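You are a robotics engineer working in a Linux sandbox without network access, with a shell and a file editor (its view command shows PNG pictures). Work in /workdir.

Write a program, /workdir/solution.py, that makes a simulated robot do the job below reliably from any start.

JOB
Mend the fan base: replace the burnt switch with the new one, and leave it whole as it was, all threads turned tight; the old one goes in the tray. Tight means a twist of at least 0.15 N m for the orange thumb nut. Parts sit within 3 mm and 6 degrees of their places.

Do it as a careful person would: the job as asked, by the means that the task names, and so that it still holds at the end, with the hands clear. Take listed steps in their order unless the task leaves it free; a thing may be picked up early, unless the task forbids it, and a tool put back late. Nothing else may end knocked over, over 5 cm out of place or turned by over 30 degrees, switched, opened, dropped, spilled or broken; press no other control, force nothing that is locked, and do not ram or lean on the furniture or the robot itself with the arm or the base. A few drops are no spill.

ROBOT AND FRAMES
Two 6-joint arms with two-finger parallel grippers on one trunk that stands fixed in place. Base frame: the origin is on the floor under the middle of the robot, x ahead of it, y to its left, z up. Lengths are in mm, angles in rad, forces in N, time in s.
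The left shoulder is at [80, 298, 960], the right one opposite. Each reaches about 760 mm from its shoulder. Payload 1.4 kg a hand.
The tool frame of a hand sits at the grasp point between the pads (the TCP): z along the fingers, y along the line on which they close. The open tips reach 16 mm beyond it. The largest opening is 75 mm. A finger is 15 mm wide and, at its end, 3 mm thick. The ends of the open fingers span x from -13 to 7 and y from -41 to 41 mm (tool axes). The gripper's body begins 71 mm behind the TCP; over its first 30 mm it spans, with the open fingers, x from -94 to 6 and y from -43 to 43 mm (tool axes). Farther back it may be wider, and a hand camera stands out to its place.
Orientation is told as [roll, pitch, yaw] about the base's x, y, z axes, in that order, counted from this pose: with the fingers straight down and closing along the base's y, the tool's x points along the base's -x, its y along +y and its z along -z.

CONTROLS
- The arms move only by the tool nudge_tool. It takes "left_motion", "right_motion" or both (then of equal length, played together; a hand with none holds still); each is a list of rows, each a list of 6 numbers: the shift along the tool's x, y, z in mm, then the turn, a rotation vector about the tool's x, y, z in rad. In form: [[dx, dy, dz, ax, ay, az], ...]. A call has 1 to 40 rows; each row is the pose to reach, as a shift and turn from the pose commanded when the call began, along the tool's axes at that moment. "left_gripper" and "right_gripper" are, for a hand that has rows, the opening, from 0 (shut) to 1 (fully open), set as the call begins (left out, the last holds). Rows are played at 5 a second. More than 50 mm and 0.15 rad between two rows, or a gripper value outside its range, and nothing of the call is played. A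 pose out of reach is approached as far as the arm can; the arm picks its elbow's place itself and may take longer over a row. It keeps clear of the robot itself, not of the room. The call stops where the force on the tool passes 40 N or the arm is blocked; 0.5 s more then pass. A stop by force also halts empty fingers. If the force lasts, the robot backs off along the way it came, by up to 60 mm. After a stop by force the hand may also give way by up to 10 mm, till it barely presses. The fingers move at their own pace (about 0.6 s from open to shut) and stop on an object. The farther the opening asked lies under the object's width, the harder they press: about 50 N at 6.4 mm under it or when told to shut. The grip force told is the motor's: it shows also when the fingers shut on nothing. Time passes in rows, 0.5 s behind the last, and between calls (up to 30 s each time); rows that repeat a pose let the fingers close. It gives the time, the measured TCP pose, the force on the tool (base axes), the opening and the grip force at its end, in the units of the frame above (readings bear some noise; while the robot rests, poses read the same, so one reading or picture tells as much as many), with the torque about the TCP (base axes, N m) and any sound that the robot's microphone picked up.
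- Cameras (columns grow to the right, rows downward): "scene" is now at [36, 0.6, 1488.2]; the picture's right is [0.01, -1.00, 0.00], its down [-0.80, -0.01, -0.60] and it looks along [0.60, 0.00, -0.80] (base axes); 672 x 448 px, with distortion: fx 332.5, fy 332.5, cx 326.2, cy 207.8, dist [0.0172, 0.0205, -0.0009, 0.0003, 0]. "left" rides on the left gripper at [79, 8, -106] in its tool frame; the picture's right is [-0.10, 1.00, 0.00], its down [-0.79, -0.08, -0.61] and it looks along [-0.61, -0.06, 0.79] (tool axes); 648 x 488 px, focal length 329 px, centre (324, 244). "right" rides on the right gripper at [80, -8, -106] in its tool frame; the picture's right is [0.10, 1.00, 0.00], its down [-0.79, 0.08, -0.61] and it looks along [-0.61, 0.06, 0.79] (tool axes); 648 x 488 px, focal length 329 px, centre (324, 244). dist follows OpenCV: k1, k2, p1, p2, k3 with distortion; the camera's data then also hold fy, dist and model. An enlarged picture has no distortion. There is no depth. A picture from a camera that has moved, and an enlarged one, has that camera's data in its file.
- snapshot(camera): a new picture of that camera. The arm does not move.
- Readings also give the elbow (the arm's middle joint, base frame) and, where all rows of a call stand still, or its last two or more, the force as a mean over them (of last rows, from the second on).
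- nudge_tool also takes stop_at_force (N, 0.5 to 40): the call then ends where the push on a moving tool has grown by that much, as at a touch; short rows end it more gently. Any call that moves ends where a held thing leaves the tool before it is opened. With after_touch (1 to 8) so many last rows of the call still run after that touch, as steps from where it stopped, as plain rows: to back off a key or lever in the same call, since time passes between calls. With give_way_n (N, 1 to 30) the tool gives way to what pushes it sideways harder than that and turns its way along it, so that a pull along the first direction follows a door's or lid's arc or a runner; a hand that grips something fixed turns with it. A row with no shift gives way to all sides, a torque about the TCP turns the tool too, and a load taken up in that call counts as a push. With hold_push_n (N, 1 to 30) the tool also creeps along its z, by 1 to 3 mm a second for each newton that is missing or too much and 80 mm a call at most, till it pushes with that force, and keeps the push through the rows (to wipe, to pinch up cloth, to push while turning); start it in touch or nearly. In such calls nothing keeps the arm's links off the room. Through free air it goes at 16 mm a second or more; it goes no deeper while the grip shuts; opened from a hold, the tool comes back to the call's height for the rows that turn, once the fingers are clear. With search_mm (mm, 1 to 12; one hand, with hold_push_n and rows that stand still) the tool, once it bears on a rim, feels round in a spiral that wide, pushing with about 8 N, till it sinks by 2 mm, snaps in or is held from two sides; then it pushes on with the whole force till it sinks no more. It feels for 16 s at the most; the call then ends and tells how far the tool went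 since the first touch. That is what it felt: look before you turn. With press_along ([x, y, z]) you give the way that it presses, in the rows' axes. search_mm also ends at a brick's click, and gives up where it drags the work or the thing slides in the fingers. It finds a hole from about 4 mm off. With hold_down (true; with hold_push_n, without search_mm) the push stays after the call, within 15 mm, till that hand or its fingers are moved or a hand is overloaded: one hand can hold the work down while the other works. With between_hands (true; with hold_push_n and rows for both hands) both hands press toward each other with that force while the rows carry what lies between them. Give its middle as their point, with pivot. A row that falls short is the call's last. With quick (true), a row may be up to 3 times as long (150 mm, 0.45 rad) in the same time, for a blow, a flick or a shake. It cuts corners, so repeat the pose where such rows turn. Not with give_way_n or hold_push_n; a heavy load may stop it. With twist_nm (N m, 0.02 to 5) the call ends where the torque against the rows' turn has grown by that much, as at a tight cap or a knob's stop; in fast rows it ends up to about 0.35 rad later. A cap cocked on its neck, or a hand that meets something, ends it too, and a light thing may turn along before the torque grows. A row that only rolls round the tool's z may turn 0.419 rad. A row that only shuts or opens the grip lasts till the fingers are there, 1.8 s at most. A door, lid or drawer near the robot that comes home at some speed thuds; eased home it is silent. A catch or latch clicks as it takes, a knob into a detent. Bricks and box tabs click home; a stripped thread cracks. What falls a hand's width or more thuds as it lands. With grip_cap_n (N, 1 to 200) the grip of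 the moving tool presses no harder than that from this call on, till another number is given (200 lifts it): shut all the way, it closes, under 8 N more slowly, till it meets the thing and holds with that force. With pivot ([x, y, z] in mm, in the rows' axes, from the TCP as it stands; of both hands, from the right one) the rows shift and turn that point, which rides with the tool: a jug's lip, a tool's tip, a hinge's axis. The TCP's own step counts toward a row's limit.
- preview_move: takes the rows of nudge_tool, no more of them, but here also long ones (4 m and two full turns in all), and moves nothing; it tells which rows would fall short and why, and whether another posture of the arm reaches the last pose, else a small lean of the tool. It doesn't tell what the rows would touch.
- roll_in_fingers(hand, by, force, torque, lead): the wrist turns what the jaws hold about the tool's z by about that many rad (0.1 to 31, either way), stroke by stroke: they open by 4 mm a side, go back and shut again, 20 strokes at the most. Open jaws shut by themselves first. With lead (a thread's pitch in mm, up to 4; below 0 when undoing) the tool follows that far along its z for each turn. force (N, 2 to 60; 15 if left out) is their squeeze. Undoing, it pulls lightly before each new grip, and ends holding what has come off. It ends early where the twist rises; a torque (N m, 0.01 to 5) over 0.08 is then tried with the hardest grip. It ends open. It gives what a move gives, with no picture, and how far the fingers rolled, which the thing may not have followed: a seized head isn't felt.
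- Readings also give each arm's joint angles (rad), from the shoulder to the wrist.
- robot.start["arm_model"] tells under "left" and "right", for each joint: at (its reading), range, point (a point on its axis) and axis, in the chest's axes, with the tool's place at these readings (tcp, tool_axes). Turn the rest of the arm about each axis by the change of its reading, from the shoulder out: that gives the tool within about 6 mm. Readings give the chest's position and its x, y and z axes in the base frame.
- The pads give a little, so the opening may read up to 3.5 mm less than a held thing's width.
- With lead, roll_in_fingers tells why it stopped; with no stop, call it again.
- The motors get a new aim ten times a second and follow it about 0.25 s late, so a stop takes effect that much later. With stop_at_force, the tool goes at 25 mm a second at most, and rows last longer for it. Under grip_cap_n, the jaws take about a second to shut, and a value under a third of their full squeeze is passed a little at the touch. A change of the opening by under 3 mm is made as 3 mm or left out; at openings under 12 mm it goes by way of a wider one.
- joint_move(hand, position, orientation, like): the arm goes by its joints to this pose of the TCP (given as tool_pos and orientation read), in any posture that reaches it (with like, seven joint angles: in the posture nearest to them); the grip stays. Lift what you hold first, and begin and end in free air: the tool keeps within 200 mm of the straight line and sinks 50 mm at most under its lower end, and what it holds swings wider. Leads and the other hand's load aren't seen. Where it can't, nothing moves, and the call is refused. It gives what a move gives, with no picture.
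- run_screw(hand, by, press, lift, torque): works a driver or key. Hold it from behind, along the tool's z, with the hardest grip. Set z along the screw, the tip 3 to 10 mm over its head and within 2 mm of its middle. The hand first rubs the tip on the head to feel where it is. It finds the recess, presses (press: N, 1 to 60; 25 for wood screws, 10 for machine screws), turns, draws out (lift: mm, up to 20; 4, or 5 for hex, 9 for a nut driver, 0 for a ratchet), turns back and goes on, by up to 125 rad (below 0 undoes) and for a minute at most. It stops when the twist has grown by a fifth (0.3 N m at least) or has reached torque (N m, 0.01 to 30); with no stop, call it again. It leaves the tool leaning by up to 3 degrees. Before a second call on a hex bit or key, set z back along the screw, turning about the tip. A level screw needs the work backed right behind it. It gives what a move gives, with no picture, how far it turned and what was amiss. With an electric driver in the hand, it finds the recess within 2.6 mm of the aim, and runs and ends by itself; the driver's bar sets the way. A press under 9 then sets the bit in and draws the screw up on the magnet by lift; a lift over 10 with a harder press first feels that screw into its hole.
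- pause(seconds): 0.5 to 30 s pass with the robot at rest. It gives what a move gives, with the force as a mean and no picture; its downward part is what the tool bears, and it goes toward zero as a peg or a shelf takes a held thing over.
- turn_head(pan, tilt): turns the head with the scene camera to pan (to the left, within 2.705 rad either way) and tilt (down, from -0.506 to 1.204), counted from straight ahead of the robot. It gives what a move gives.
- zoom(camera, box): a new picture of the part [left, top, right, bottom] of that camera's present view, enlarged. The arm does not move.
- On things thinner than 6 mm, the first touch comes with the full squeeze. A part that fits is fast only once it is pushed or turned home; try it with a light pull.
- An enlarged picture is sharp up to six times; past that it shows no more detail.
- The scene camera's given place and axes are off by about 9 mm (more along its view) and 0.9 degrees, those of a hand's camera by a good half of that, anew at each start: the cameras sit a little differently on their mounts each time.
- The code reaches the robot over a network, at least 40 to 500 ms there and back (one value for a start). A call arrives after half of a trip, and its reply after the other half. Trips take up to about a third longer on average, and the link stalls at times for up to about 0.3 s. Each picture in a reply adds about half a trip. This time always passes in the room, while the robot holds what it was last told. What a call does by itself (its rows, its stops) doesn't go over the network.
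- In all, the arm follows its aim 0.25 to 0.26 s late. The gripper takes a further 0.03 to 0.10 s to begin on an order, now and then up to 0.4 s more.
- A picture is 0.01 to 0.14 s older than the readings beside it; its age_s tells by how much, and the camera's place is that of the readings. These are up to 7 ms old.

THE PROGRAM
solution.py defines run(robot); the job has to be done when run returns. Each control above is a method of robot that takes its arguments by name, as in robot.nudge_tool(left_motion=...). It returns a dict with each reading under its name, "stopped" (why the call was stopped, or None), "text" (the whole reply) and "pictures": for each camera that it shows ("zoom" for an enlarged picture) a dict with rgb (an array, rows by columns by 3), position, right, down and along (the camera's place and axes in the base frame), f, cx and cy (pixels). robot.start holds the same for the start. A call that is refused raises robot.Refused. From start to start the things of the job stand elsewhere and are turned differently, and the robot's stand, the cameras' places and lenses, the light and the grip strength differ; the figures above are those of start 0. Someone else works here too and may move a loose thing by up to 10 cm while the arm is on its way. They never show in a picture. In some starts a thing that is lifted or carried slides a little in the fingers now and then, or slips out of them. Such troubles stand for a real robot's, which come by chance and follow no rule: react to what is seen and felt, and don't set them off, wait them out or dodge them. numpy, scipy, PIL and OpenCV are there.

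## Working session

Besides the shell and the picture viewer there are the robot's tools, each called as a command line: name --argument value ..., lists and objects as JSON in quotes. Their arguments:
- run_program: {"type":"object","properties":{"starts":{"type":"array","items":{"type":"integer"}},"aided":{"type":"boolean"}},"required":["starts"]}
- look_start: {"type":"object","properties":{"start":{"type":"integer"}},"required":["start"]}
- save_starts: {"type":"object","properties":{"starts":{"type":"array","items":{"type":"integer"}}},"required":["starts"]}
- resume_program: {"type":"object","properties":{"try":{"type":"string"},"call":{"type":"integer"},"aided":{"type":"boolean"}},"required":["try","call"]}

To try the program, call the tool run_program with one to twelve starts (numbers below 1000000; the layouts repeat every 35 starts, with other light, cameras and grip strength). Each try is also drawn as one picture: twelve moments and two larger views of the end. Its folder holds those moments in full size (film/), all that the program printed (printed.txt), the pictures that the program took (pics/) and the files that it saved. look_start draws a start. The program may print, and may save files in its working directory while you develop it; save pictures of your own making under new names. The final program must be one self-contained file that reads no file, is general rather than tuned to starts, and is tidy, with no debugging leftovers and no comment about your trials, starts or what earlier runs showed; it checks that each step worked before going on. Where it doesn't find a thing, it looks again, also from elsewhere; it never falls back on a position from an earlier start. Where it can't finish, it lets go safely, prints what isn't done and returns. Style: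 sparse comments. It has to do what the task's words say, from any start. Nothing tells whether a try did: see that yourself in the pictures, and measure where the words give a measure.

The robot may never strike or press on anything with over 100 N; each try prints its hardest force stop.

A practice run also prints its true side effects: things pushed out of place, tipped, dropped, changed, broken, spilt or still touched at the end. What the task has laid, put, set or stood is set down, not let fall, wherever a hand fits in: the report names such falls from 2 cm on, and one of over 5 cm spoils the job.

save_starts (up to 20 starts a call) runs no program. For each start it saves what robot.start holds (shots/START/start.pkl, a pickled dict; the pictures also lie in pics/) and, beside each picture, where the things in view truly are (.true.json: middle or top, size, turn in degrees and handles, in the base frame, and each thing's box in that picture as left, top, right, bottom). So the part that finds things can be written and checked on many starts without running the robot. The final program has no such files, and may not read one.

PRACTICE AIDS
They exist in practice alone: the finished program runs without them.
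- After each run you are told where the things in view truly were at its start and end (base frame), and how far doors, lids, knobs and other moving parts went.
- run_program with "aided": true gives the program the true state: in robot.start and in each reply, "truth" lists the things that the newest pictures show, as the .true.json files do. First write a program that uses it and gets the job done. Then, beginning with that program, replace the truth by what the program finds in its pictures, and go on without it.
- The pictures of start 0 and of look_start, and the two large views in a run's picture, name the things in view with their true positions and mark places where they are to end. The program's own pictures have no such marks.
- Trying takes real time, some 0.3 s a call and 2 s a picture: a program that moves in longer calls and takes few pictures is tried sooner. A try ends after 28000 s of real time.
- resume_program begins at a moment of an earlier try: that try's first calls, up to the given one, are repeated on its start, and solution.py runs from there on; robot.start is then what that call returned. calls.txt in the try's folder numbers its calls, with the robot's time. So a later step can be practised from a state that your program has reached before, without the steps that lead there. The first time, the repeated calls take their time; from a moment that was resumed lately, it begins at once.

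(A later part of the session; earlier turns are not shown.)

```bash
cd /workdir; cat src/h_plan.py src/d_body.py
```

```text
# ---------------------------------------------------------------- planning

ALL_ROUND = grid_moves(turns=np.arange(24) * 15 * DEG)
STOPOVER = 2.5
# For tight spots: the cost of a grip that is off the middle, shallower, rolled, or begun with less opening.
GRIP_CHANGES = [(abs(x) + 0.4 * z + abs(roll) / 0.1 + narrower / 6, x, shift(z=12 - z) @ pose(rx(roll)) @ shift(z=-12), narrower)
                for x, z, roll, narrower in itertools.product((0, 1, -1, 2, -2), (0, 2.5), (0, 0.14, -0.14), (0, 6))]


def guard_cost(readings, skin):
    """The robot keeps its hands off its own shelf, going by its readings."""
    cost, near = np.zeros(len(readings)), readings[:, 0, 3] < SHELF.corners[:, 0].max() + 150
    P = skin @ readings[near, :3, :3].transpose(0, 2, 1) + readings[near, None, :3, 3]
    apart = (np.abs(P - SHELF.middle) - np.ptp(SHELF.corners, axis=0) / 2).max(2).min(1)
    cost[near] = np.where(apart < 3, np.inf, 5 * np.exp(-np.maximum(apart, 0) / 8))
    return cost


def ease(arm, terrain, tools, width, lift):
    """The cost of each tool pose; infinite where the arm cannot come down to it from lift above."""
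    cost = np.full(len(tools), np.inf)
    high = raised(tools, lift)
    spare = np.minimum(arm.spare(tools), np.maximum(arm.spare(high), arm.spare(leaned(arm.hand, high, 3 * DEG))))
    k = np.flatnonzero(spare > 0)
    if len(k) == 0:
        return cost
    skin, q = hand_skin(arm.hand, width), arm.joints_for(tools[k])
    tips, body = skin[skin[:, 2] > -12], skin[skin[:, 2] <= -12]
    readings, (_, hinge, wrist) = arm_points(arm.hand, q)
    cost[k] = np.exp(-spare[k] / 0.09) + 1.5 * np.exp((Q_LOW[2] - q[:, 2]) / 0.1) + guard_cost(readings, skin)
    cost[k[np.minimum(terrain.above(wrist, 44), terrain.above(hinge, 44)) < 48]] = np.inf
    for points, margin, least, price in ((tips, 2, 0.5, np.inf), (body, 0, 0, np.inf), (body, 2, 2, 3), (tips, 6, 0.5, 0.5)):
        k = np.flatnonzero(np.isfinite(cost))
        cost[k[terrain.gaps(tools[k], points, margin) < least]] += price
    for margin, weight in ((6, 1.), (14, 0.5)):
        cost[k] += weight * np.exp(-np.maximum(terrain.gaps(tools[k], body, margin), -4) / 7)
    for T in arm.shunned:
        like = np.einsum('nij,ij->n', tools[:, :3, :3], T[:3, :3]) > 1 + 2 * np.cos(12 * DEG)
        cost += 1.5 * (like & (np.linalg.norm(tools[:, :3, 3] - T[:3, 3], axis=1) < 40))
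    return cost


def leaning(tools):
    return np.arccos(np.clip(-tools[..., 2, 2], -1, 1))


def route(arm, terrain, goal, skin):
    """Tool poses that lead to the goal, as low as they can and clear of everything."""
    start = arm.pose
    first, last = arm.joints_for(start), arm.joints_for(goal)
    count = int(2 + max(gap(start, goal)[0] / 18, np.abs(last - first).max() / 0.09))
    t = np.linspace(0, 1, count)[:, None]
    swept = arm.pose_at(first + t * (last - first))
    line = start[:3, 3] + t * (goal[:3, 3] - start[:3, 3])
    aside = np.cross(UP, line[-1] - line[0])
    best = (np.inf, None)
    for places in [swept[:, :3, 3]] + [line + bulge * np.sin(np.pi * t) * aside for bulge in (0, .2, -.2, .4, -.4)]:
        path = swept.copy()
        path[:, :3, 3] = places
        for _ in range(2):
            lowest = path[:, 2, 3] + np.maximum(22 - terrain.gaps(path, skin, 20), 0)
            path[:, 2, 3] = np.minimum(np.maximum.accumulate(lowest), np.maximum.accumulate(lowest[::-1])[::-1])
            q = np.clip(arm.joints_for(path, 0.4), Q_LOW - 0.05, Q_HIGH + 0.05)
            path = arm.pose_at(q)
        steps = np.linalg.norm(np.diff(np.r_[line[:1], path[:, :3, 3], line[-1:]], axis=0), axis=1)
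        room = terrain.gaps(path, skin, 10).min()
        cost = steps.sum() + 3 * path[:, 2, 3].mean() + 40 * max(15 - room, 0) + 2 * (steps[0] + steps[-1])
        smooth = (np.abs(np.diff(q, axis=0)).max(1) < 0.25 + steps[1:-1] / 200).all()
        if room > 3 and smooth and cost < best[0]:
            best = (cost, path)
    if best[1] is None:
        arm.shunned.append(goal)
        raise Trouble(f'the {arm.hand} hand finds no free way')
    return list(best[1])


def vantage(room, arm, point, distance, but=()):
    """A tool pose from which the hand's camera looks at a point from about that far."""
    toward = np.arctan2(*(point - shoulder(arm.hand))[1::-1])
    tries, costs = [], []
    for turn, lean, far in itertools.product(span(1.5, 0.25), np.arange(-0.5, 0.7, 0.1), (1, 1.25, 1.5, 1.8, 2.2)):
        R = tool_axes(toward + turn, lean)
        tries.append(pose(R, point - R @ (arm.mount[:3, 3] + far * distance * unit([-0.4, 0, 0.92]))))
        costs.append(far + 0.1 * abs(turn) + 0.3 * abs(lean))
    tries, terrain = np.array(tries), room.terrain()
    costs += ease(arm, terrain, tries, 75, 0) + 9 * (terrain.gaps(tries, hand_skin(arm.hand, 75), 20) < 25)
    solids = room.solids(but)
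    for k in np.argsort(costs)[:(costs < 9).sum()]:
        if not any(s.hides(apply(tries[k], arm.mount[:3, 3]), point[None])[0] for s in solids):
            return tries[k], costs[k]
    return None, np.inf


class Goal:
    """Poses at which a part may end, with their costs; suits tells which tool poses may leave it there."""

    def __init__(self, poses, costs=0., fine=False, suits=None):
        self.poses, self.costs, self.fine, self.suits = np.array(poses), np.zeros(len(poses)) + costs, fine, suits


def free_places(room, part, rests, wish, count):
    """Poses on the bare table, at the spots that cost least by their room and by wish, and those costs."""
    taken = room.solids([part]) + [s for other in room.parts if other is not part for s in other.reserved]
    room_left = ndimage.distance_transform_edt(room.bare & ~footprint(taken)) * CELL
    spots = np.dstack(np.meshgrid(MAP_X[::8], MAP_Y[::8], [room.table], indexing='ij')).reshape(-1, 3)
    inner = np.ptp(part.shape.corners[:, :2], axis=0).min() / 2
    free = room_left[cells(spots)] - inner
    reach = np.min([np.abs(np.linalg.norm((spots - shoulder(hand))[:, :2], axis=1) - 370) for hand in SIDE], 0)
    brink = ndimage.distance_transform_edt(room.top)[cells(spots)] * CELL - min(inner, 30)
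    costs = wish(spots) + np.exp(-free / 30) + 2.5 * np.exp(-brink / 35) + (reach / (220 if part.small else 110)) ** 2
    costs[free < 12] = np.inf
    chosen = []
    for k in np.argsort(costs)[:np.isfinite(costs).sum()]:
        if len(chosen) < count and all(np.linalg.norm(spots[k] - spots[other]) > 40 for other in chosen):
            chosen.append(k)
    poses, prices = [], []
    for rest in rests:
        rest = shift(*-apply(rest, part.shape.middle)[:2]) @ rest
        for k, T in itertools.product(chosen, ALL_ROUND @ rest):
            T = shift(*spots[k]) @ T
            if room_left[cells(apply(T, part.skin))].min() > 8:
                poses.append(T)
                prices.append(costs[k])
    return np.reshape(poses, (-1, 4, 4)), np.array(prices)


class Plan:
    """The cheapest way to get a part to its goal, putting it down in between for another grip or hand if need be."""

    def __init__(self, room, part, goal, but=()):
        self.room, self.arms, self.part, self.goal = room, room.arms, part, goal
        self.terrain = room.terrain([part, *but])
        self.usable = np.where(part.usable, 0, np.inf)
        self.held = (self.costs(goal.poses, goal.fine, goal.suits) + goal.costs[:, None, None]).min(0, initial=np.inf) + self.usable
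        self.stops = None

    def add_stops(self):
        """Works out the cost of going on from each stopover, and lowers that of holding the part by each grip."""
        if self.stops is not None:
            return
        part, ends = self.part, (self.part.middle, self.goal.poses[self.goal.costs.argmin(), :3, 3])
        self.stops, prices = free_places(self.room, part, part.rests[:3], lambda P: sum(np.linalg.norm(P - e, axis=1) for e in ends) / 900, 36)
        self.slack = np.array([part.slack_at(T) for T in self.stops])
        take = self.costs(self.stops)
        rings = take.reshape(len(take), len(self.arms), -1, part.ring)
        give = np.min([np.roll(rings, k, 3).reshape(take.shape) + self.tilting(k * part.step, 0)[:, None, None] for k in range(-2, 3)], 0)
        for _ in range(3):
            self.onward = STOPOVER + prices + (take + self.held).min((1, 2))
            self.held = np.minimum(self.held, (give + self.onward[:, None, None]).min(0, initial=np.inf) + self.usable)

    def tilting(self, angle, more):
        return np.where(abs(angle) <= self.slack + more, 0.4 * (angle / self.slack) ** 2, np.inf)

    def price(self, arm, tools, opening, fine, suits):
        """The cost of holding the part with the tool at each pose."""
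        cost = np.full(len(tools), np.inf)
        k = (np.abs(tools[:, 2, 1]) < 0.45) & (tools[:, 2, 2] < -0.45)
        if suits is not None:
            k[k] = suits(arm, tools[k])
        cost[k] = ease(arm, self.terrain, tools[k], opening, self.part.lift if fine else 40)
        return cost + (3 if fine else 0.5) * leaning(tools) ** 2 + 3 * tools[:, 2, 1] ** 2

    def costs(self, poses, fine=False, suits=None, change=np.eye(4), narrower=0):
        """By pose, arm and grip."""
        part = self.part
        costs = np.empty((len(poses), len(self.arms), len(part.grips)))
        for (a, arm), width in itertools.product(enumerate(self.arms), set(part.widths)):
            k = part.widths == width
            tools = (poses[:, None] @ (part.grips[k] @ change)).reshape(-1, 4, 4)
            costs[:, a, k] = self.price(arm, tools, part.opening(width) - narrower, fine, suits).reshape(len(poses), k.sum())
        return costs + (part.widths != part.widths[0]) * (3 if fine else 0.1)

    def grip(self):
        """The arm, the grip, its width and the opening with which to take the part from where it lies."""
        part = self.part
        take = self.costs(part.pose[None], part.seated)[0]
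        if not (take + self.held).min() < (take + self.usable).min() + self.held.min() + STOPOVER:
            self.add_stops()
        best = (np.inf, None)
        for penalty, aside, change, narrower in GRIP_CHANGES[:1 if part.seated else None]:
            if penalty + self.held.min() < best[0]:
                change = shift(aside * (3 if part.small else 15)) @ change
                costs = self.costs(part.pose[None], part.seated, None, change, narrower)[0] + self.held + penalty
                a, g = np.unravel_index(costs.argmin(), costs.shape)
                if costs[a, g] < best[0]:
                    best = (costs[a, g], self.arms[a], part.grips[g] @ change, part.widths[g], part.opening(part.widths[g]) - narrower)
        if best[1] is None:
            raise Trouble(f'no hand can take the {part.name} to its place')
        trace('plan', self, *best)  # DEV
        return best[1:]

    def leaving(self, tools, fine=False, suits=None):
        """The cost of letting go at each tool pose; a part that has slid up in the fingers may end just short of the table."""
        arm, opening = self.part.arm, self.part.opening(self.part.width)
        costs = self.price(arm, tools, opening, fine, suits)
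        return costs if fine else np.minimum(costs, self.price(arm, raised(tools, 4), opening, fine, suits) + 1.5)

    def place(self):
        """Where to put the part that a hand holds, and whether that is the goal."""
        part, goal = self.part, self.goal
        grip = inv(part.in_hand)
        ends = self.leaving(goal.poses @ grip, goal.fine, goal.suits) + goal.costs
        best = (ends.min(), goal.poses[ends.argmin()], True)
        if best[0] < self.held.min() + STOPOVER:
            return best[1:]
        self.add_stops()
        for angle in span(2 * part.step, part.step / 2):
            point = shift(*apply(part.in_hand, part.shape.middle))
            tools = self.stops @ grip @ point @ pose(ry(angle)) @ inv(point)
            costs = self.leaving(tools) + self.tilting(angle, 2 * DEG) + self.onward
            if costs.min(initial=np.inf) < best[0]:
                best = (costs.min(), tools[costs.argmin()] @ part.in_hand, False)
        if not np.isfinite(best[0]):
            raise Trouble(f'there is no place for the {part.name}')
        return best[1:]


def parking(room, part):
    """Places on the table for a part that is taken off the base."""
    def wish(P):
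        crowd = sum(np.exp(-(np.linalg.norm(P - t.middle, axis=1) - part.shape.radius) / 70) for t in (room.new, room.tray) if t.pose is not None)
        return np.linalg.norm(P - part.home[:3, 3], axis=1) / 250 + 2 * crowd

    poses, costs = free_places(room, part, part.rests[:1], wish, 40)
    if len(poses) == 0:
        raise Trouble(f'there is no room for the {part.name}')
    return Goal(poses, costs)


def tray_floor(room, part):
    spots = room.tray.pose @ grid_moves((0, -22, 22), zs=[4])
    rests = [shift(*-apply(rest, part.shape.middle)[:2]) @ rest for rest in part.rests]
    return Goal([S @ T @ rest for S in spots for T in ALL_ROUND for rest in rests], np.repeat([0, 0.5, 0.5], len(ALL_ROUND) * len(rests)))


def in_seat(room, part):
    return Goal([part.home], fine=True)


def stroke_for(room, nut):
    """The arm that turns a nut best, and the tool poses of its anticlockwise stroke."""
    terrain, step = room.terrain([nut]), 8 * DEG
    best = (np.inf, None, None)
    for arm, g in itertools.product(room.arms, range(-8, 7)):
        tools = nut.home @ grid_moves(turns=np.arange(90) * step) @ nut.grips[g % nut.ring]
        costs = ease(arm, terrain, tools, nut.opening(nut.widths[0]), 18) / 2 + 2 * leaning(tools) ** 2
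        for i, n in itertools.product(range(45), range(5, 26)):
            cost = costs[i:i + n].max() + 2 / ((n - 1) * step)
            if cost < best[0]:
                best = (cost, arm, tools[i:i + n])
    if best[1] is None:
        raise Trouble(f'no hand can turn the {nut.name}')
    return best[1:]


def sweep(stroke):
    """The anticlockwise turns that a stroke makes."""
    return (len(stroke) - 1) * heading(stroke[1] @ inv(stroke[0])) / (2 * np.pi)


def about(nut, angles):
    """The motions that turn things about a nut's stud."""
    return nut.home @ grid_moves(turns=angles) @ inv(nut.home)


def on_stud(room, nut):
    """The nut on its stud, held so that the hand can go on clockwise."""
    terrain = room.terrain([nut])

    def suits(arm, tools):
        return np.all([ease(arm, terrain, M @ tools, nut.opening(nut.widths[0]), 18) < 4 for M in about(nut, [-24 * DEG, -48 * DEG])], 0)

    return Goal(nut.home @ grid_moves(turns=np.arange(45) * 8 * DEG), suits=suits)


# ---------------------------------------------------------------- finding shapes in pictures

class Shape:
    """Convex pieces, each with its colour (None: its edges are not looked for), and marks on them.

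    rim: the edges by which it is looked for on the table. rough: how far the true surface strays from the pieces."""

    def __init__(self, pieces, step, marks=None, rim=None, rough=0.1):
        self.pieces, self.marks, self.rim, self.rough = pieces, marks or Edges(), rim or marks, rough
        self.solids, self.colours = [s for s, _ in pieces], np.array([c or '' for _, c in pieces])
        self.corners = np.concatenate([s.corners for s in self.solids])
        self.middle = (self.corners.min(0) + self.corners.max(0)) / 2
        self.radius = np.linalg.norm(self.corners - self.middle, axis=1).max()
        rows = []
        for k in np.flatnonzero(self.colours):
            hull = ConvexHull(self.solids[k].corners)
            normals = hull.equations[:, :3]
            for (i, j), other in np.ndenumerate(hull.neighbors):
                if other > i and normals[i] @ normals[other] < 0.999:
                    a, b = hull.points[np.sort(np.delete(hull.simplices[i], j))]
                    n = max(1, round(np.linalg.norm(b - a) / step))
                    rows += [np.r_[a + (b - a) * (m + 0.75) / (n + 0.5), unit(b - a), normals[i], normals[other], k] for m in range(n)]
        self.rows = np.reshape(rows, (-1, 13))

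    def edges(self, eye):
        """The outlines, folds and marks that are seen from a point."""
        P, D, N1, N2, owner = np.split(self.rows, [3, 6, 9, 12], 1)
        sight = (eye - P) / np.linalg.norm(eye - P, axis=1, keepdims=True)
        a, b = (sight * N1).sum(1), (sight * N2).sum(1)
        rim = a * b < 0
        fold = (np.minimum(a, b) > 0.2) & ((N1 * N2).sum(1) < 0.6)
        P, D, out, colour, rim = (x[rim | fold] for x in (P, D, N1 + N2, self.colours[owner[:, 0].astype(int)], rim))
        plain = rim & (colour != 'grey')
        for s, c in self.pieces:
            plain &= ~((colour == c) & np.isfinite(s.entry(eye, P + 0.7 * out - eye)))
        e = Edges().add(P, D, -out * plain[:, None], np.where(plain, colour, 'grey')).join(self.marks)
        return e.only(~np.any([s.hides(eye, e.P, -0.15) for s in self.solids], 0))

    def paint(self, T, rays):
        """The colour that each of the camera's rays meets, with the shape at T in the camera's frame."""
        depth = np.array([s.entry(inv(T)[:3, 3], rays @ T[:3, :3]) for s in self.solids])
        return np.where(np.isfinite(depth.min(0)), self.colours[depth.argmin(0)], '')


def track(view, shape, expected, spread, blockers=()):
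    """Fits a shape that is expected at a pose, within the spread; all is in the camera's frame."""
    def edges(T):
        return shape.edges(inv(T)[:3, 3]).seen(view, T, placed(blockers, T @ inv(expected)))

    e = edges(expected)
    if len(e.P) < 12:
        return Fit(view, Edges(), expected, [], spread)
    root = np.linalg.cholesky(spread + 1e-10 * np.eye(6))
    J = edge_motion(view, e, expected, edge_normals(view, e, expected)) @ root
    sizes, modes = np.linalg.eigh(J.T @ J / len(J))
    sizes, modes = np.sqrt(np.maximum(sizes[2:], 1e-6)), root @ modes[:, 2:]
    step = 1.5
    while np.prod(2 * np.floor(2.5 * sizes / step) + 1) > 5000:
        step *= 1.15
    grid = np.reshape(np.meshgrid(*[span(np.floor(2.5 * s / step), 1) * step / s for s in sizes]), (4, -1)).T
    tries = expected @ twists(grid @ modes.T)
    scores = score_poses(view, e.thinned(140), tries, round(max(1., 0.6 * step), 1)) * np.exp(-0.015 * (grid ** 2).sum(1))
    fine = max(np.clip(view.f / 600, 1, 1.6), 1.5 * shape.rough * view.f / apply(expected, shape.middle)[2])
    fits = []
    for _ in range(3):
        k = scores.argmax()
        rough = Fit(view, edges(tries[k]), tries[k], [2 * step + 3, 1.5 * step + 2, step + 2], 3 * spread, expected)
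        fits.append(Fit(view, edges(rough.T), rough.T, np.array([4, 3, 2, 2]) * fine, 2 * spread, expected))
        scores[np.linalg.norm((grid - grid[k]) * sizes, axis=1) < 2.5 * step] = 0
        if fits[-1].share > 0.7:
            break
    return max(fits, key=lambda fit: fit.share * fit.count)


def window(view, shape, T, size, n):
    """A square grid of pixels round a shape, so many of its radii wide."""
    middle = apply(T, shape.middle)
    line = (np.arange(n) - (n - 1) / 2) * size * shape.radius * view.f / middle[2] / n
    return (view.project(middle) + np.dstack(np.meshgrid(line, line))).astype(np.float32)


def tints_in(view, shape, uv, depth, blockers):
    """The picture's colours on a grid of pixels; 0 where something stands before that depth."""
    clear = view.shows(view.rays(uv).reshape(-1, 3) * depth, blockers).reshape(uv.shape[:2])
    blur = max(0.3, (uv[0, 1, 0] - uv[0, 0, 0]) / 2.5)
    return {c: cv2.remap(cv2.GaussianBlur(view.tint(c), (0, 0), blur), uv, None, cv2.INTER_LINEAR) * clear
            for c in set(shape.colours) & set(TINTS)}


def stencil(painted, colour):
    """Weights that favour the colour where it is painted and its absence just outside."""
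    own = (painted == colour).astype(np.float32)
    around = cv2.dilate(own, np.ones((5, 5))) * (painted == '')
    return (own - 0.5 * around) * (0.5 if colour == 'dark' else 1)


def likeness(view, shape, T, blockers=()):
    """From -1 to 1, how well the picture's colours agree with the shape at T."""
    uv = window(view, shape, T, 2.4, 40)
    painted = shape.paint(T, view.rays(uv))
    tints = tints_in(view, shape, uv, apply(T, shape.middle)[2] - 0.5 * shape.radius, blockers)
    pairs = [(stencil(painted, c) * (t != 0), t) for c, t in tints.items()]
    return sum((w * t).sum() for w, t in pairs) / (sum(np.abs(w).sum() for w, _ in pairs) + 10)


def likely_poses(view, shape, tries, blockers, count):
    """Slides each of the poses, which share a middle, over the picture's colours, and gives the best few."""
    middle = apply(tries[0], shape.middle)
    uv = window(view, shape, tries[0], 4.8, 56)
    tints = tints_in(view, shape, uv, middle[2] - shape.radius, blockers)
    rays = view.rays(uv[14:42, 14:42])
    found = []
    for T in tries:
        painted = shape.paint(T, rays)
        scores = sum(cv2.matchTemplate(t.astype(np.float32), stencil(painted, c).astype(np.float32), cv2.TM_CCORR) for c, t in tints.items())
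        _, score, _, at = cv2.minMaxLoc(scores)
        found.append((score, shift(*(np.array(at) - 14) * 4.8 * shape.radius / 56) @ T))
    best = []
    for _, T in sorted(found, key=lambda pair: -pair[0]):
        if len(best) < count and all(gap(T, other)[1] > 0.4 for other in best):
            best.append(T)
    return best
```

```bash
cd /workdir; cat dev/ev.sh; cat dev/lg.sh; cat dev/mk.sh; cat dev/mkx.sh; ls dev; ls runs | tail -20; ls runs/029_start37 | head -50
```

```text
#!/bin/sh
# ev.sh run [from] [to]: events only
sh /workdir/dev/lg.sh $1 ${2:-0} ${3:-99999} 400 | grep "=====\|TROUBLE\|PLAN\|PLACE\|SEAT\|ENTER\|TIGHT\|STARTED\|recognise\|search\|stopped" | sed -e 's/ thumb nut//; s/.* [lr] n[0-9]* .*stopped.: .\(.*\)/  & /; s/lag.*stopped.: /ST /' | cut -c1-${4:-125}
#!/bin/sh
# lg.sh run from to  : log lines by call number
awk -v a=$2 -v b=$3 '{n=$1+0; if(n>0)c=n; if(c>=a&&c<=b)print}' runs/$1/log.txt | sed -e "s/; the commanded pose is now the measured one//; s/  */ /g; s/\[ /[/g; s/ \]/]/g; s/{'grip_cap_n': \([0-9]*\)}/cap\1/" | cut -c1-${4:-170}
#!/bin/sh
# usage: mk.sh [resume pickle] ; env LAST, TRIES
cd /workdir
cat src/*.py dev/devlog.py > solution.py
echo "RESUME='$1'; LAST=${LAST:-99}; TRIES=${TRIES:-6}" >> solution.py
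cat dev/main.py >> solution.py
#!/bin/sh
# mkx.sh experiment.py [state.pkl] : src + devlog + experiment (defines go(robot,R,J))
cd /workdir
cat src/*.py dev/devlog.py > solution.py
echo "RESUME='$2'" >> solution.py
cat $1 >> solution.py
cat >> solution.py <<'F'
def run(robot):
    robot=Counted(robot)
    R=ROOM[0]=Room(robot); J=Repair(R)
    if RESUME:
        restore(R,pickle.load(open(RESUME,'rb'))); resync_all(R)
    try: go(robot,R,J)
    except Exception as e:
        log(traceback.format_exc()); print('failed',CALLS[0],repr(e))
F
a.png
b.png
ba.py
devlog.py
ed.py
ev.sh
exp0.py
exp1.py
exp2.py
exp3.py
exp4.py
exp5.py
fingerpar.pkl
io_.py
kin.py
lg.sh
lib.py
m1.pkl
m1.py
m2.pkl
m2.py
m3.pkl
m3.py
m4.py
m5.py
m6.py
m7.py
main.py
map.py
mk.sh
mkx.sh
mock.py
models.py
mont.py
off.py
scenes0.png
scenes1.png
scenes2.png
summ.py
t1.py
t10.py
t2.py
t3.py
t4.py
t5.py
t6.py
t7.py
t8.py
t9.py
vis.py
023_start2
023_start3
023_start4
023_start5
023_start7
024_start4
025_start4
026_start10
027_start10
028_start5
029_start35
029_start36
029_start37
029_start38
029_start39
029_start40
029_start45
029_start46
029_start50
029_start59
calls.txt
film
film.png
log.txt
ov
pics
printed.txt
solution.py
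state1.pkl
state2.pkl
state3.pkl
state4.pkl
state5.pkl
```

```bash
cd /workdir; sh dev/ev.sh 029_start37 | tail -60
```

```text
===== 0 find the parts
 7 search leaflet 0.98 [283.3 103.7 -1.6] tilt 0.0 yaw -4.7
 7 search tray 0.84 [23.3 -266.9 1.8] tilt 0.0 yaw 10.0
 10 recognise new switch 0.69 0.91 [-123.8 -332.2 -0.1] tilt 89.9 yaw -168.1 TRUE [-134. -327. 8.] t90 err [3.3 -1.9 -8.1]
 16 recognise new switch 0.75 0.84 [-125.1 -329.9 5.2] tilt 90.8 yaw -168.3 TRUE [-134. -327. 8.] t90 err [2. 0.4 -2.8]
===== 1 take off the near
 64 PLACE near [74.5 208.5 -0.5] tilt 0.0 yaw 119.4 True
===== 2 take off the far
 241 PLACE far [-151.4 18.7 -0.5] tilt 0.0 yaw -15.6 True
===== 3 take off the cover
 258 PLAN cover from [0. 0. 80.] tilt 0.0 yaw 0.0 left width 37 59 roll 0 lean 0 cost 1.5 
 277 PLACE cover [-52.7 289.7 4.] tilt 0.0 yaw 179.4 True
===== 4 take out the battery
 295 PLAN battery from [0. 0. 63.] tilt 0.0 yaw 0.0 left width 24 46 roll 0 lean 0 cost 2.81 
 314 PLACE battery [-168.3 -77.1 3.] tilt 0.0 yaw -0.6 True
===== 5 put the burnt switch in the tray
 333 PLAN burnt switch from [-0. -4. 39.] tilt 0.0 yaw -90.0 left width 16.0 30.0 roll 0 lean 30 cost 1.6 
   351 669 l n1 [-7.8 1. 82.1] ST 'stopped in row 1 (left hand): the force on the tool passed its limit at 41 N (the readings
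 352 TROUBLE the left arm: stopped in row 1 (left hand): the force on the tool passed its limit at 41 N (the readings are fro
 358 PLAN burnt switch from [-0. -4. 39.] tilt 0.0 yaw -90.0 left width 16.0 30.0 roll 0 lean 30 cost 3.11 stops
   371 693 l n1 [-1.9 0.7 89.3] ST 'stopped in row 1 (left hand): the force on the tool passed its limit at 41 N (the reading
 372 TROUBLE the left arm: stopped in row 1 (left hand): the force on the tool passed its limit at 41 N (the readings are fro
 378 PLAN burnt switch from [-0. -4. 39.] tilt 0.0 yaw -90.0 right width 16.0 30.0 roll 0 lean 45 cost 3.5 stops
 408 TROUBLE the fingers missed the burnt switch
 420 PLAN burnt switch from [-0. -4. 39.] tilt 0.0 yaw -90.0 left width 16.0 30.0 roll 0 lean 10 cost 3.79 stops
 437 TROUBLE the base is not to be seen
 442 PLAN burnt switch from [-0. -4. 39.] tilt 0.0 yaw -90.0 left width 16.0 30.0 roll 0 lean 0 cost 4.13 stops
 457 TROUBLE the base is not to be seen
 462 PLAN burnt switch from [-0. -4. 39.] tilt 0.0 yaw -90.0 left width 16.0 30.0 roll 0 lean -5 cost 4.38 stops
   481 855 l n1 [-4.5 -3. 88.6] ST 'stopped in row 1 (left hand): the force on the tool passed its limit at 44 N (the reading
 482 TROUBLE the left arm: stopped in row 1 (left hand): the force on the tool passed its limit at 44 N (the readings are fro
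 487 PLAN burnt switch from [-0. -4. 39.] tilt 0.0 yaw -90.0 left width 16.0 30.0 roll 0 lean 15 cost 4.36 stops
 502 TROUBLE the base is not to be seen
 511 PLAN burnt switch from [-0. -4. 39.] tilt 0.0 yaw -90.0 left width 16.0 30.0 roll 0 lean 45 cost 4.45 stops
   512 904 l n40 g30 [2.3 -3.5 101.] ST 'stopped in row 17 (left hand): the held thing left the tool', 'stops so far': '3, th
 513 TROUBLE the left arm: stopped in row 17 (left hand): the held thing left the tool
<run_path>.Trouble: the left arm: stopped in row 17 (left hand): the held thing left the tool
```

```bash
cd /workdir; cat dev/devlog.py dev/main.py; sh dev/lg.sh 029_start37 300 316 150
```

```text
import pickle, time, os, traceback
np.set_printoptions(precision=2,suppress=True,linewidth=220)
LOGF=open('log.txt','w')
ROOM=[None]
def log(*a):
    print(*a,file=LOGF,flush=True)
def FF():
    return np.eye(4) if ROOM[0] is None or ROOM[0].base.pose is None else ROOM[0].base.pose
def rel(T):
    return (inv(FF())@T)[:3,3]
def show(T):
    return f"{rel(T).round(1)} tilt {np.degrees(tilt(T)):.1f} yaw {np.degrees(heading(inv(FF())@T)):.1f}"
def tw(T):
    x=untwist(T); return f"{x[:3].round(1)} {np.degrees(x[3:]).round(1)}"
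def overlay(tag,view,shape,T):
    if not DRAW: return
    im=np.ascontiguousarray(view.rgb[...,::-1]).copy()
    e=shape.edges(inv(T)[:3,3]).seen(view,T)
    for u in view.project(apply(T,e.P)):
        if np.abs(u).max()<1e4: cv2.circle(im,tuple(int(x) for x in np.round(u*16)),14,(255,0,255),-1,cv2.LINE_AA,4)
    os.makedirs('ov',exist_ok=True); cv2.imwrite(f'ov/{CALLS[0]:04d}_{tag}.jpg',im)
DRAW=True
CALLS=[0]; TROUBLES=[]
def trace(kind,*a):
    c=f'{CALLS[0]:4d}'
    if kind=='send':
        arm,n,grip,opt=a; r=arm.reply
        extra={k:v for k,v in r.items() if not k.startswith(('left_','right_','chest','head p','truth','text','pictures')) and k!='t' and v is not None and 'joints allow' not in k}
        opt={k:v for k,v in opt.items() if 'gripper' not in k}
        log(f"{c} {r['t']:.0f} {arm.hand[0]} n{n}",'' if grip is None else f'g{grip:.0f}',rel(arm.pose).round(1),'lag',(arm.reading[:3,3]-arm.cmd[:3,3]).round(1),np.degrees(rotvec(arm.reading[:3,:3]@arm.cmd[:3,:3].T)).round(1),'F',arm.force.round(1),'M',arm.torque,'w',arm.width,opt or '',extra or '')
    elif kind=='sight':
        arm,view,fit,exp,shape=a
        tool=arm.true_of(view.reading); new=tool@arm.mount@exp@inv(fit.T)@inv(arm.mount)
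        name=next((t.name for t in [ROOM[0].base,ROOM[0].tray]+ROOM[0].parts if t.shape is shape),'?')
        log(c,'  sight',name,round(fit.share,2),fit.count,'change',(new[:3,3]-tool[:3,3]).round(1),np.degrees(rotvec(new[:3,:3]@tool[:3,:3].T)).round(2))
        if fit.count: overlay('sight',view,shape,fit.T)
    elif kind=='measure':
        part,view,fit=a
        log(c,'  measure',part.name,round(fit.share,2),fit.count,'change',tw(part.arm.mount@fit.T@inv(part.in_hand)),true_of(part,view.cam@fit.T)); overlay('measure',view,part.shape,fit.T)
    elif kind=='above':
        part,view,fit=a
        log(c,'  above',part.name,round(fit.share,2),fit.count,show(view.cam@fit.T),'was',show(part.arm.pose@part.in_hand),true_of(part,view.cam@fit.T)); overlay('above',view,part.shape,fit.T)
    elif kind=='hole': log(c,'    hole',round(a[1],2),round(float(a[2]),2))
    elif kind=='matches': log(c,'    likeness',round(a[2],2))
    elif kind=='mount': log(c,'mount',a[0].hand,a[1][:3,3],round(a[2],2))
    elif kind=='search':
        log(c,'search',a[0].name,round(a[1],2),'' if a[2] is None else show(a[2]))
        if a[2] is not None: overlay('search',a[3],a[0].shape,inv(a[3].cam)@a[2])
    elif kind=='recognise':
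        part,view,score,T,like,share=a
        log(c,'recognise',part.name,round(like,2),round(share,2),'' if T is None else show(T)+true_of(part,T))
        if T is not None: overlay('rec',view,part.shape,inv(view.cam)@T)
    elif kind=='plan':
        plan,cost,arm,G,w,op=a; T=plan.part.pose@G
        log(c,'PLAN',plan.part.name,'from',show(plan.part.pose),arm.hand,'width',w,op,'roll',round(np.degrees(T[2,1])),'lean',round(np.degrees(np.arcsin(-T[2,0]))),'cost',round(cost,2),'stops' if plan.stops is not None else '')
    elif kind=='trouble': log(c,'TROUBLE',a[0]); TROUBLES.append(CALLS[0])
    elif kind=='checkpoint': checkpoint(*a)
    else: log(c,kind.upper(),*[show(x) if isinstance(x,np.ndarray) and x.shape==(4,4) else x for x in a])
TRUTH=[None]; TF=[None]
TNAME={'near':'orange thumb nut','far':'orange thumb nut','cover':'cover','battery':'carrier','burnt':'burnt','new':'new switch'}
def truth_frame(robot):
    for t in robot.start.get('truth') or []:
        if t['name']=='black base cover': TF[0]=pose(rz((t['yaw']+90)*DEG),t['centre'][:2]+[740])
def true_of(part,T):
    if TRUTH[0] is None or TF[0] is None: return ''
    mine=apply(inv(FF())@T,part.shape.middle)
    c=[(apply(inv(TF[0]),t['centre']),t) for t in TRUTH[0] if TNAME[part.name.split()[0]] in t['name'] and 'centre' in t]
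    if not c: return ''
    p,t=min(c,key=lambda x:np.linalg.norm(x[0]-mine))
    return f" TRUE {p.round(1)} t{t.get('tilt')} err {(mine-p).round(1)}"
class Counted:
    def __init__(s,robot): s._r=robot
    def __getattr__(s,k):
        v=getattr(s._r,k)
        if k in('start','Refused'): return v
        def f(*a,**kw):
            r=v(*a,**kw); CALLS[0]+=1
            if 'truth' in r and k in('snapshot','zoom'): TRUTH[0]=r['truth']
            return r
        return f
PK=('pose','home','in_hand','width','seated','lost','turns','doubt')
def all_parts(R): return R.parts
def dump(R):
    return dict(calls=CALLS[0],head=R.head,table=R.table,bare=np.packbits(R.bare),top=np.packbits(R.top),tf=TF[0],things=[t.pose for t in (R.base,R.tray,R.leaflet)],
        clutter=[t.solids[0].corners for t in R.clutter],frame={k:v for k,v in R.frame.__dict__.items() if k in('f','c','h','w','told','cam','white')},
        parts=[dict({k:getattr(p,k,None) for k in PK},arm=p.arm and p.arm.hand,reserved=[s.corners for s in p.reserved]) for p in all_parts(R)],
        arms=[{k:v for k,v in A.__dict__.items() if k not in('robot','reply','frame')} for A in R.arms],
        frames=[{k:v for k,v in A.frame.__dict__.items() if k in('f','c','h','w','told','cam','white')} for A in R.arms])
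def bare_view(d):
    v=View.__new__(View); v.white=150; v.__dict__.update(d); return v
def restore(R,d):
    TF[0]=d.get('tf'); CALLS[0]=d['calls']; R.head,R.table=d['head'],d['table']; n=R.bare.size
    R.bare,R.top=(np.unpackbits(d[k])[:n].reshape(R.bare.shape)>0 for k in('bare','top'))
    for t,T in zip((R.base,R.tray,R.leaflet),d['things']): t.pose=T
    for c in d['clutter']: R.add_clutter(Solid(c))
    if len(d['parts'])==8: d['parts']=d['parts'][:3]+d['parts'][5:]
    R.frame=bare_view(d['frame'])
    for A,s,f in zip(R.arms,d['arms'],d['frames']): A.__dict__.update(s); A.frame=bare_view(f)
    for p,s in zip(all_parts(R),d['parts']):
        p.__dict__.update({k:v for k,v in s.items() if v is not None or k not in('turns','doubt')}); p.arm=next((A for A in R.arms if A.hand==s['arm']),None); p.reserved=[Solid(c) for c in s['reserved']]
def resync_all(R):
    for A in R.arms: A.take(R.robot.start); A.resync()
def checkpoint(step):
    log('CHECKPOINT',step,'call',CALLS[0]); pickle.dump(dict(dump(ROOM[0]),step=step),open(f'state{step}.pkl','wb'))
def run(robot):
    robot=Counted(robot); t0=time.process_time()
    R=ROOM[0]=Room(robot); J=Repair(R); first=0; truth_frame(robot)
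    if RESUME:
        d=pickle.load(open(RESUME,'rb')); restore(R,d); resync_all(R); first=d['step']
    try:
        for k,(name,*step) in enumerate(J.steps()):
            if k<first: continue
            if k>=LAST: break
            log('=====',k,name)
            J.insist(*step,tries=TRIES)
            checkpoint(k+1)
        J.insist(J.withdraw,tries=3)
        print('done',CALLS[0],'troubles',TROUBLES)
    except Exception as e:
        log(traceback.format_exc()); print('failed',k,CALLS[0],repr(e),TROUBLES)
    log('cpu',time.process_time()-t0)
 300 616 l n1 [-0.3 -1.4 140.6] lag [-3.8 -0.4 4.8] [0.2 -0. 0.5] F [-0.8 0.6 0.6] M [0.05 0.03 0.05] w 45.6 
 301 617 l n1 [0.3 -1.3 136.1] lag [-3.4 -0.7 4.9] [0.2 -0. 0.5] F [-0.4 0.7 1.3] M [0.05 -0.02 -0.02] w 45.6 
 302 sight fan base 0.88 210 change [-0.2 -0.2 0.7] [0.15 -0.03 -0.1]
 303 619 l n2 [0.3 -0.6 135.1] lag [-3.3 0.1 3.9] [0.4 -0. 0.4] F [0.9 -0.6 0.7] M [0.01 0.02 0.04] w 45.6 
 304 620 l n1 [-0.9 -0.2 128.2] lag [-4.4 0.7 4.6] [0.5 0. 0.4] F [-1.1 0. 0.3] M [0.01 0.02 0.02] w 45.6 
 305 620 l n1 [0.6 -1.1 120.5] lag [-3.6 0.4 5.] [0.4 0. 0.4] F [0.1 0.2 1.5] M [0.03 0.01 0.] w 45.6 
 306 621 l n1 [-0.2 -0.8 112.4] lag [-3.9 0.7 5.] [0.4 0. 0.4] F [0. 1. 1.] M [0.05 0. 0.04] w 45.6 
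 307 622 l n1 [-0. -0.9 104.9] lag [-3.9 0.7 5.2] [0.4 0. 0.4] F [-0.4 -0.5 0.8] M [0. -0.02 -0.02] w 45.6 
 308 623 l n1 [-0.1 -0.8 97.] lag [-3.9 0.8 5.1] [0.4 0. 0.4] F [0. 0.3 0.4] M [0.03 0.02 0.01] w 45.6 
 309 625 l n2 g0 [-0.6 -1.1 93.7] lag [-4.4 0.5 1.8] [0.2 0. 0.2] F [-0.8 0.2 0.1] M [0.03 -0.04 0.01] w 23.8 cap40 
 310 626 l n1 [0.2 -2. 95.9] lag [-3.6 -0.4 -1.] [-0. -0. 0.2] F [-2.6 1.2 -2.1] M [0.08 -0.08 0.01] w 23.8 
 311 626 l n1 [0.6 -2.4 98.3] lag [-3.3 -0.8 -1.6] [-0.2 -0. 0.2] F [-1.2 0.5 -4.1] M [0.06 -0.03 0.] w 23.8 
 312 627 l n1 [0.9 -1.9 100.3] lag [-3. -0.2 -2.6] [-0.1 0. 0.2] F [-0.9 0. -4.9] M [0.05 -0.03 0.03] w 23.8 
 313 629 l n5 [1.5 -3.1 127.9] lag [-2.3 -1.5 -4.] [-0.2 0.1 0.1] F [0.2 -0.1 -3.5] M [0. 0.01 0.03] w 23.8 
 314 measure battery 0.47 110 change [-2. -0.1 -0.2] [0.2 -1.9 0.4] TRUE [1. -1. 67.] t0 err [1. -3.2 55.]
 314 likeness 0.36
 314 PLACE battery [-168.3 -77.1 3.] tilt 0.0 yaw -0.6 True
 315 634 l n20 [-172.6 -78.6 59.7] lag [-4.3 -2.4 1.1] [-0.7 0.4 -0.5] F [-0. -0.4 -2.2] M [-0.01 0.02 -0.03] w 23.8 
 316 sight fan base 0.93 66 change [1.1 3.3 -2.2] [0.23 0.13 0.13]
```

```bash
cd /workdir; grep -c "left the tool" runs/02[3-9]*/log.txt; for r in 35 36 38 39 40 45 46 50 59; do echo == $r; awk '/===== 4/{f=1} /PLACE battery/{if(f){exit}} f' runs/029_start$r/log.txt | sed -e 's/  */ /g' | awk '/grip_cap_n/{g=1} g' | grep " n[0-9]" | sed -e 's/.*n[0-9]* //' | cut -c1-90 | head -8; done
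```

```text
runs/023_start0/log.txt:2
runs/023_start1/log.txt:0
runs/023_start10/log.txt:0
runs/023_start2/log.txt:7
runs/023_start3/log.txt:0
runs/023_start4/log.txt:0
runs/023_start5/log.txt:0
runs/023_start7/log.txt:0
runs/025_start4/log.txt:0
runs/026_start10/log.txt:0
runs/027_start10/log.txt:0
runs/028_start5/log.txt:0
runs/029_start35/log.txt:0
runs/029_start36/log.txt:0
runs/029_start37/log.txt:3
runs/029_start38/log.txt:0
runs/029_start39/log.txt:0
runs/029_start40/log.txt:0
runs/029_start45/log.txt:0
runs/029_start46/log.txt:0
runs/029_start50/log.txt:0
runs/029_start59/log.txt:17
== 35
g0 [ 0.3 1.6 93.9] lag [-1.4 -0.5 0.2] [ 0. 0.4 -0.2] F [ 1.2 -0.4 0.4] M [-0.04 0.03 -0.0
[ 1. 1.9 96.1] lag [-0.6 -0.2 -2.6] [ 0.2 0.2 -0.2] F [-3.4 0.8 -4.9] M [-0.01 -0.05 0.01]
[ 0.9 1.5 98.6] lag [-0.7 -0.6 -3.1] [ 0.3 0.2 -0.3] F [-3.9 0.7 -4. ] M [ 0.01 -0.06 -0.0
[ 1. 1.7 101.4] lag [-0.6 -0.4 -3.3] [ 0.3 0.3 -0.3] F [-2.5 -0.7 -4.5] M [ 0.01 -0.02 0. 
[ 1.4 2.4 127.9] lag [-0.3 0.3 -5.8] [ 0.6 0.5 -0.2] F [ 1.1 -0.3 -5.2] M [-0.04 -0.03 -0.
== 36
g0 [ 0.8 -0.2 96. ] lag [-1.5 -0.2 1.3] [-0.2 0.3 0.3] F [-1.4 0.2 0.5] M [ 0.09 -0.03 0.0
[ 1.7 -0.5 97.6] lag [-0.6 -0.5 -2.1] [-0.4 0.1 0.3] F [-4.4 1.9 -3.3] M [ 0.04 -0.06 0.01
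[ 1.6 -1.1 98.9] lag [-0.7 -1.1 -3.8] [-0.4 0.2 0.3] F [-1.9 1.6 -3.7] M [ 0.02 -0.03 -0.0
[ 1.6 -1. 101.9] lag [-0.7 -1. -3.8] [-0.3 0.3 0.3] F [ 0.1 1. -3.5] M [-0.02 -0.02 0.01] 
[ 2.4 -1.4 105. ] lag [ 0.1 -1.4 -3.7] [-0.4 0.3 0.3] F [ 1.1 -1.4 -4.3] M [-0.02 -0.04 0.
[ 1.6 -0.9 129. ] lag [-0.7 -0.9 -5.7] [-0.3 0.4 0.3] F [ 0. -0.2 -3.7] M [-0.01 -0.05 -0.
== 38
g0 [ 0.5 -0.3 95.3] lag [ 0.1 1. -0.1] [0.7 0.1 0. ] F [-2.4 0.3 0.9] M [-0.01 -0.06 0. ] 
[ 0.8 0.1 98.1] lag [ 0.4 1.4 -2.3] [ 0.7 0.2 -0. ] F [-2.7 -0.4 -2.2] M [-0.01 -0.04 -0.0
[ 1. 0.2 100.2] lag [ 0.7 1.5 -3.2] [0.7 0.3 0.1] F [-2.1 0.9 -4.4] M [-0.01 -0.04 0. ] w 
[ 0.8 0.3 102.4] lag [ 0.5 1.6 -4. ] [0.7 0.6 0. ] F [-1.7 0.1 -4.1] M [-0.01 -0.04 -0.02]
[ 0.3 0.7 129.8] lag [-0.1 2. -5.7] [0.7 0.8 0.1] F [ 0.7 -0.2 -4.2] M [-0.01 -0.03 -0.01]
== 39
g0 [-0.2 -0.8 94.3] lag [-3. -0.2 0.3] [-0.2 0.4 0.3] F [-0.2 0.1 0. ] M [-0.03 0.01 0.01]
[ 0.1 -0.9 96. ] lag [-2.8 -0.3 -3. ] [-0.2 0.4 0.3] F [ 0.2 0.3 -4. ] M [-0.01 -0.04 -0.0
[ 0.5 -1.3 98.6] lag [-2.4 -0.6 -3.4] [-0.2 0.4 0.3] F [-0.3 -0.2 -4.3] M [-0.01 -0.03 0. 
[ 0.6 -1.7 101.1] lag [-2.3 -1. -3.9] [-0.2 0.4 0.1] F [ 0.5 0. -4.7] M [ 0.01 -0.04 -0.03
[ 1. -1.8 130.4] lag [-1. -1.3 -3.6] [-0.3 0.2 0.2] F [ 0.9 -0.8 -5.3] M [ 0.01 -0.02 0.01
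== 40
g0 [-0.2 1.8 95.8] lag [-1.4 1.4 1. ] [-0.1 -0.2 -0.2] F [0.6 0.3 1.4] M [-0.15 0.28 -0.02
[-0.4 2.1 96.8] lag [-1.4 1.8 -3. ] [-0. -0.1 -0.2] F [-2.2 -0.4 -4.1] M [ 0. -0.02 -0.03]
[-0.4 2.2 98.7] lag [-1.3 1.8 -4.1] [-0. -0.1 -0.2] F [-1.4 -1.4 -4.5] M [-0.02 -0.02 -0.0
[ 0.2 1.9 99.9] lag [-1.1 1.2 -5.9] [-0.1 0. -0.2] F [-0.2 0.5 -4.5] M [ 0. -0.04 0.01] w 
[ -0.4 2.2 102.9] lag [-1.4 1.8 -5.9] [-0.1 0. -0.1] F [ 0. 0.5 -5.7] M [ 0.03 -0.04 -0.02
[ 0.6 3.2 128.9] lag [ 0.3 2. -5.8] [-0. -0.1 -0.2] F [-0.3 0. -3.8] M [ 0.02 -0.07 -0.02]
== 45
g0 [ 0.4 -0.5 97. ] lag [-1. -0.6 -1.3] [0.1 0.3 0. ] F [ 2.5 -1.4 1. ] M [0.04 0.06 0.06]
[ 0.4 -1.4 98.5] lag [-1.1 -1.5 -4.8] [0.1 0.3 0. ] F [-3.1 0.1 -2.9] M [-0.02 -0.05 0.03]
[ 0.9 -2.1 103.2] lag [-0.6 -2.2 -3.2] [0.1 0.5 0.2] F [-4.8 2.8 -4.1] M [ 0.02 -0.03 0.05
[ 1.9 -3.4 135.9] lag [ 0.4 -3.6 -2.3] [-0.2 0.1 0.1] F [-5. 2.2 -4.5] M [-0.01 -0.08 0.04
== 46
g0 [ 0.2 1.6 95.8] lag [-2.1 1.1 1.4] [ 0.2 0.1 -0. ] F [0.5 0.6 2.6] M [-0.18 0.38 -0.02]
[ 0.2 1.5 97. ] lag [-2.1 1.1 -2.4] [ 0.1 -0. -0.1] F [-0.6 -0.2 -2.6] M [-0.08 0.05 0.01]
[ 0.4 1.1 97.6] lag [-2.3 0.7 -4.8] [ 0.1 -0. -0.1] F [-1. -0.2 -5.1] M [-0.03 -0.03 0.01]
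[ 0.4 1.7 99.9] lag [-1.9 1.1 -5.5] [ 0.2 0.1 -0.1] F [-1.2 0.5 -4.4] M [-0.03 -0.07 0.02]
[ 0.2 2. 102.4] lag [-1.8 1.4 -6. ] [ 0.1 0.1 -0. ] F [ 0.3 -0.5 -5.5] M [ 0.03 -0.01 0. ]
[ 1. 3.8 128.9] lag [ 0.1 2.2 -5.5] [ 0.3 -0.3 -0. ] F [-0.7 -0.3 -4.5] M [ 0.02 -0.03 0.0
== 50
g0 [ 0.6 -2.5 95.2] lag [-0.1 0. 1.1] [ 0.3 -0.1 -0.3] F [-1.6 1. 0. ] M [-0.01 -0.03 0.01
[ 0.5 -3.3 97. ] lag [-0.2 -0.8 -2.1] [ 0.2 -0.1 -0.4] F [-1.5 1.5 -3.5] M [ 0. 0.01 -0.02
[ 0.8 -3.3 98.5] lag [ 0.1 -0.8 -3.5] [ 0.1 -0. -0.3] F [ 0.1 0.7 -5.2] M [ 0.02 0. -0.06]
[ 1.3 -2.9 100.4] lag [ 0.6 -0.4 -4.6] [ 0.2 0.1 -0.3] F [-0.2 1.7 -3.7] M [ 0.01 0.01 -0.
[ 0.7 -3.5 103.6] lag [ 0. -1. -4.4] [ 0.1 -0. -0.3] F [ 1.4 0.5 -4.8] M [ 0.04 -0.03 -0.0
[ 2.3 -4.7 129.9] lag [ 1.6 -2.1 -4.2] [-0.2 0.1 -0.2] F [ 0.3 0.9 -4.3] M [ 0.02 -0.03 -0
== 59
g0 [ 0.4 1.9 100.2] lag [ 1.2 -0. 1. ] [-0.1 -0.2 -0.2] F [-1.9 -2.9 -0.1] M [ 0.09 -0.04 
[ -0. 1.2 103.4] lag [ 0.8 -0.8 -0.8] [-0.4 -0. -0.2] F [-1.9 -3.3 -3. ] M [ 0.06 -0.05 0.
[ -0. 0.8 105.9] lag [ 0.8 -1.2 -1.3] [-0.5 0. -0.1] F [-2.4 -4.2 -4.1] M [0.05 0. 0.02] w
[ 0.2 0.5 106.9] lag [ 1. -1.5 -3.3] [-0.5 0. -0.2] F [-2.3 -1.2 -4.3] M [ 0.04 -0.04 0.04
[ -2.3 -1.4 129.2] lag [-1. -3. -8.7] [-1.2 0.6 0. ] F [ 0. -0.1 -5. ] M [ 0.06 -0.01 -0.0
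```

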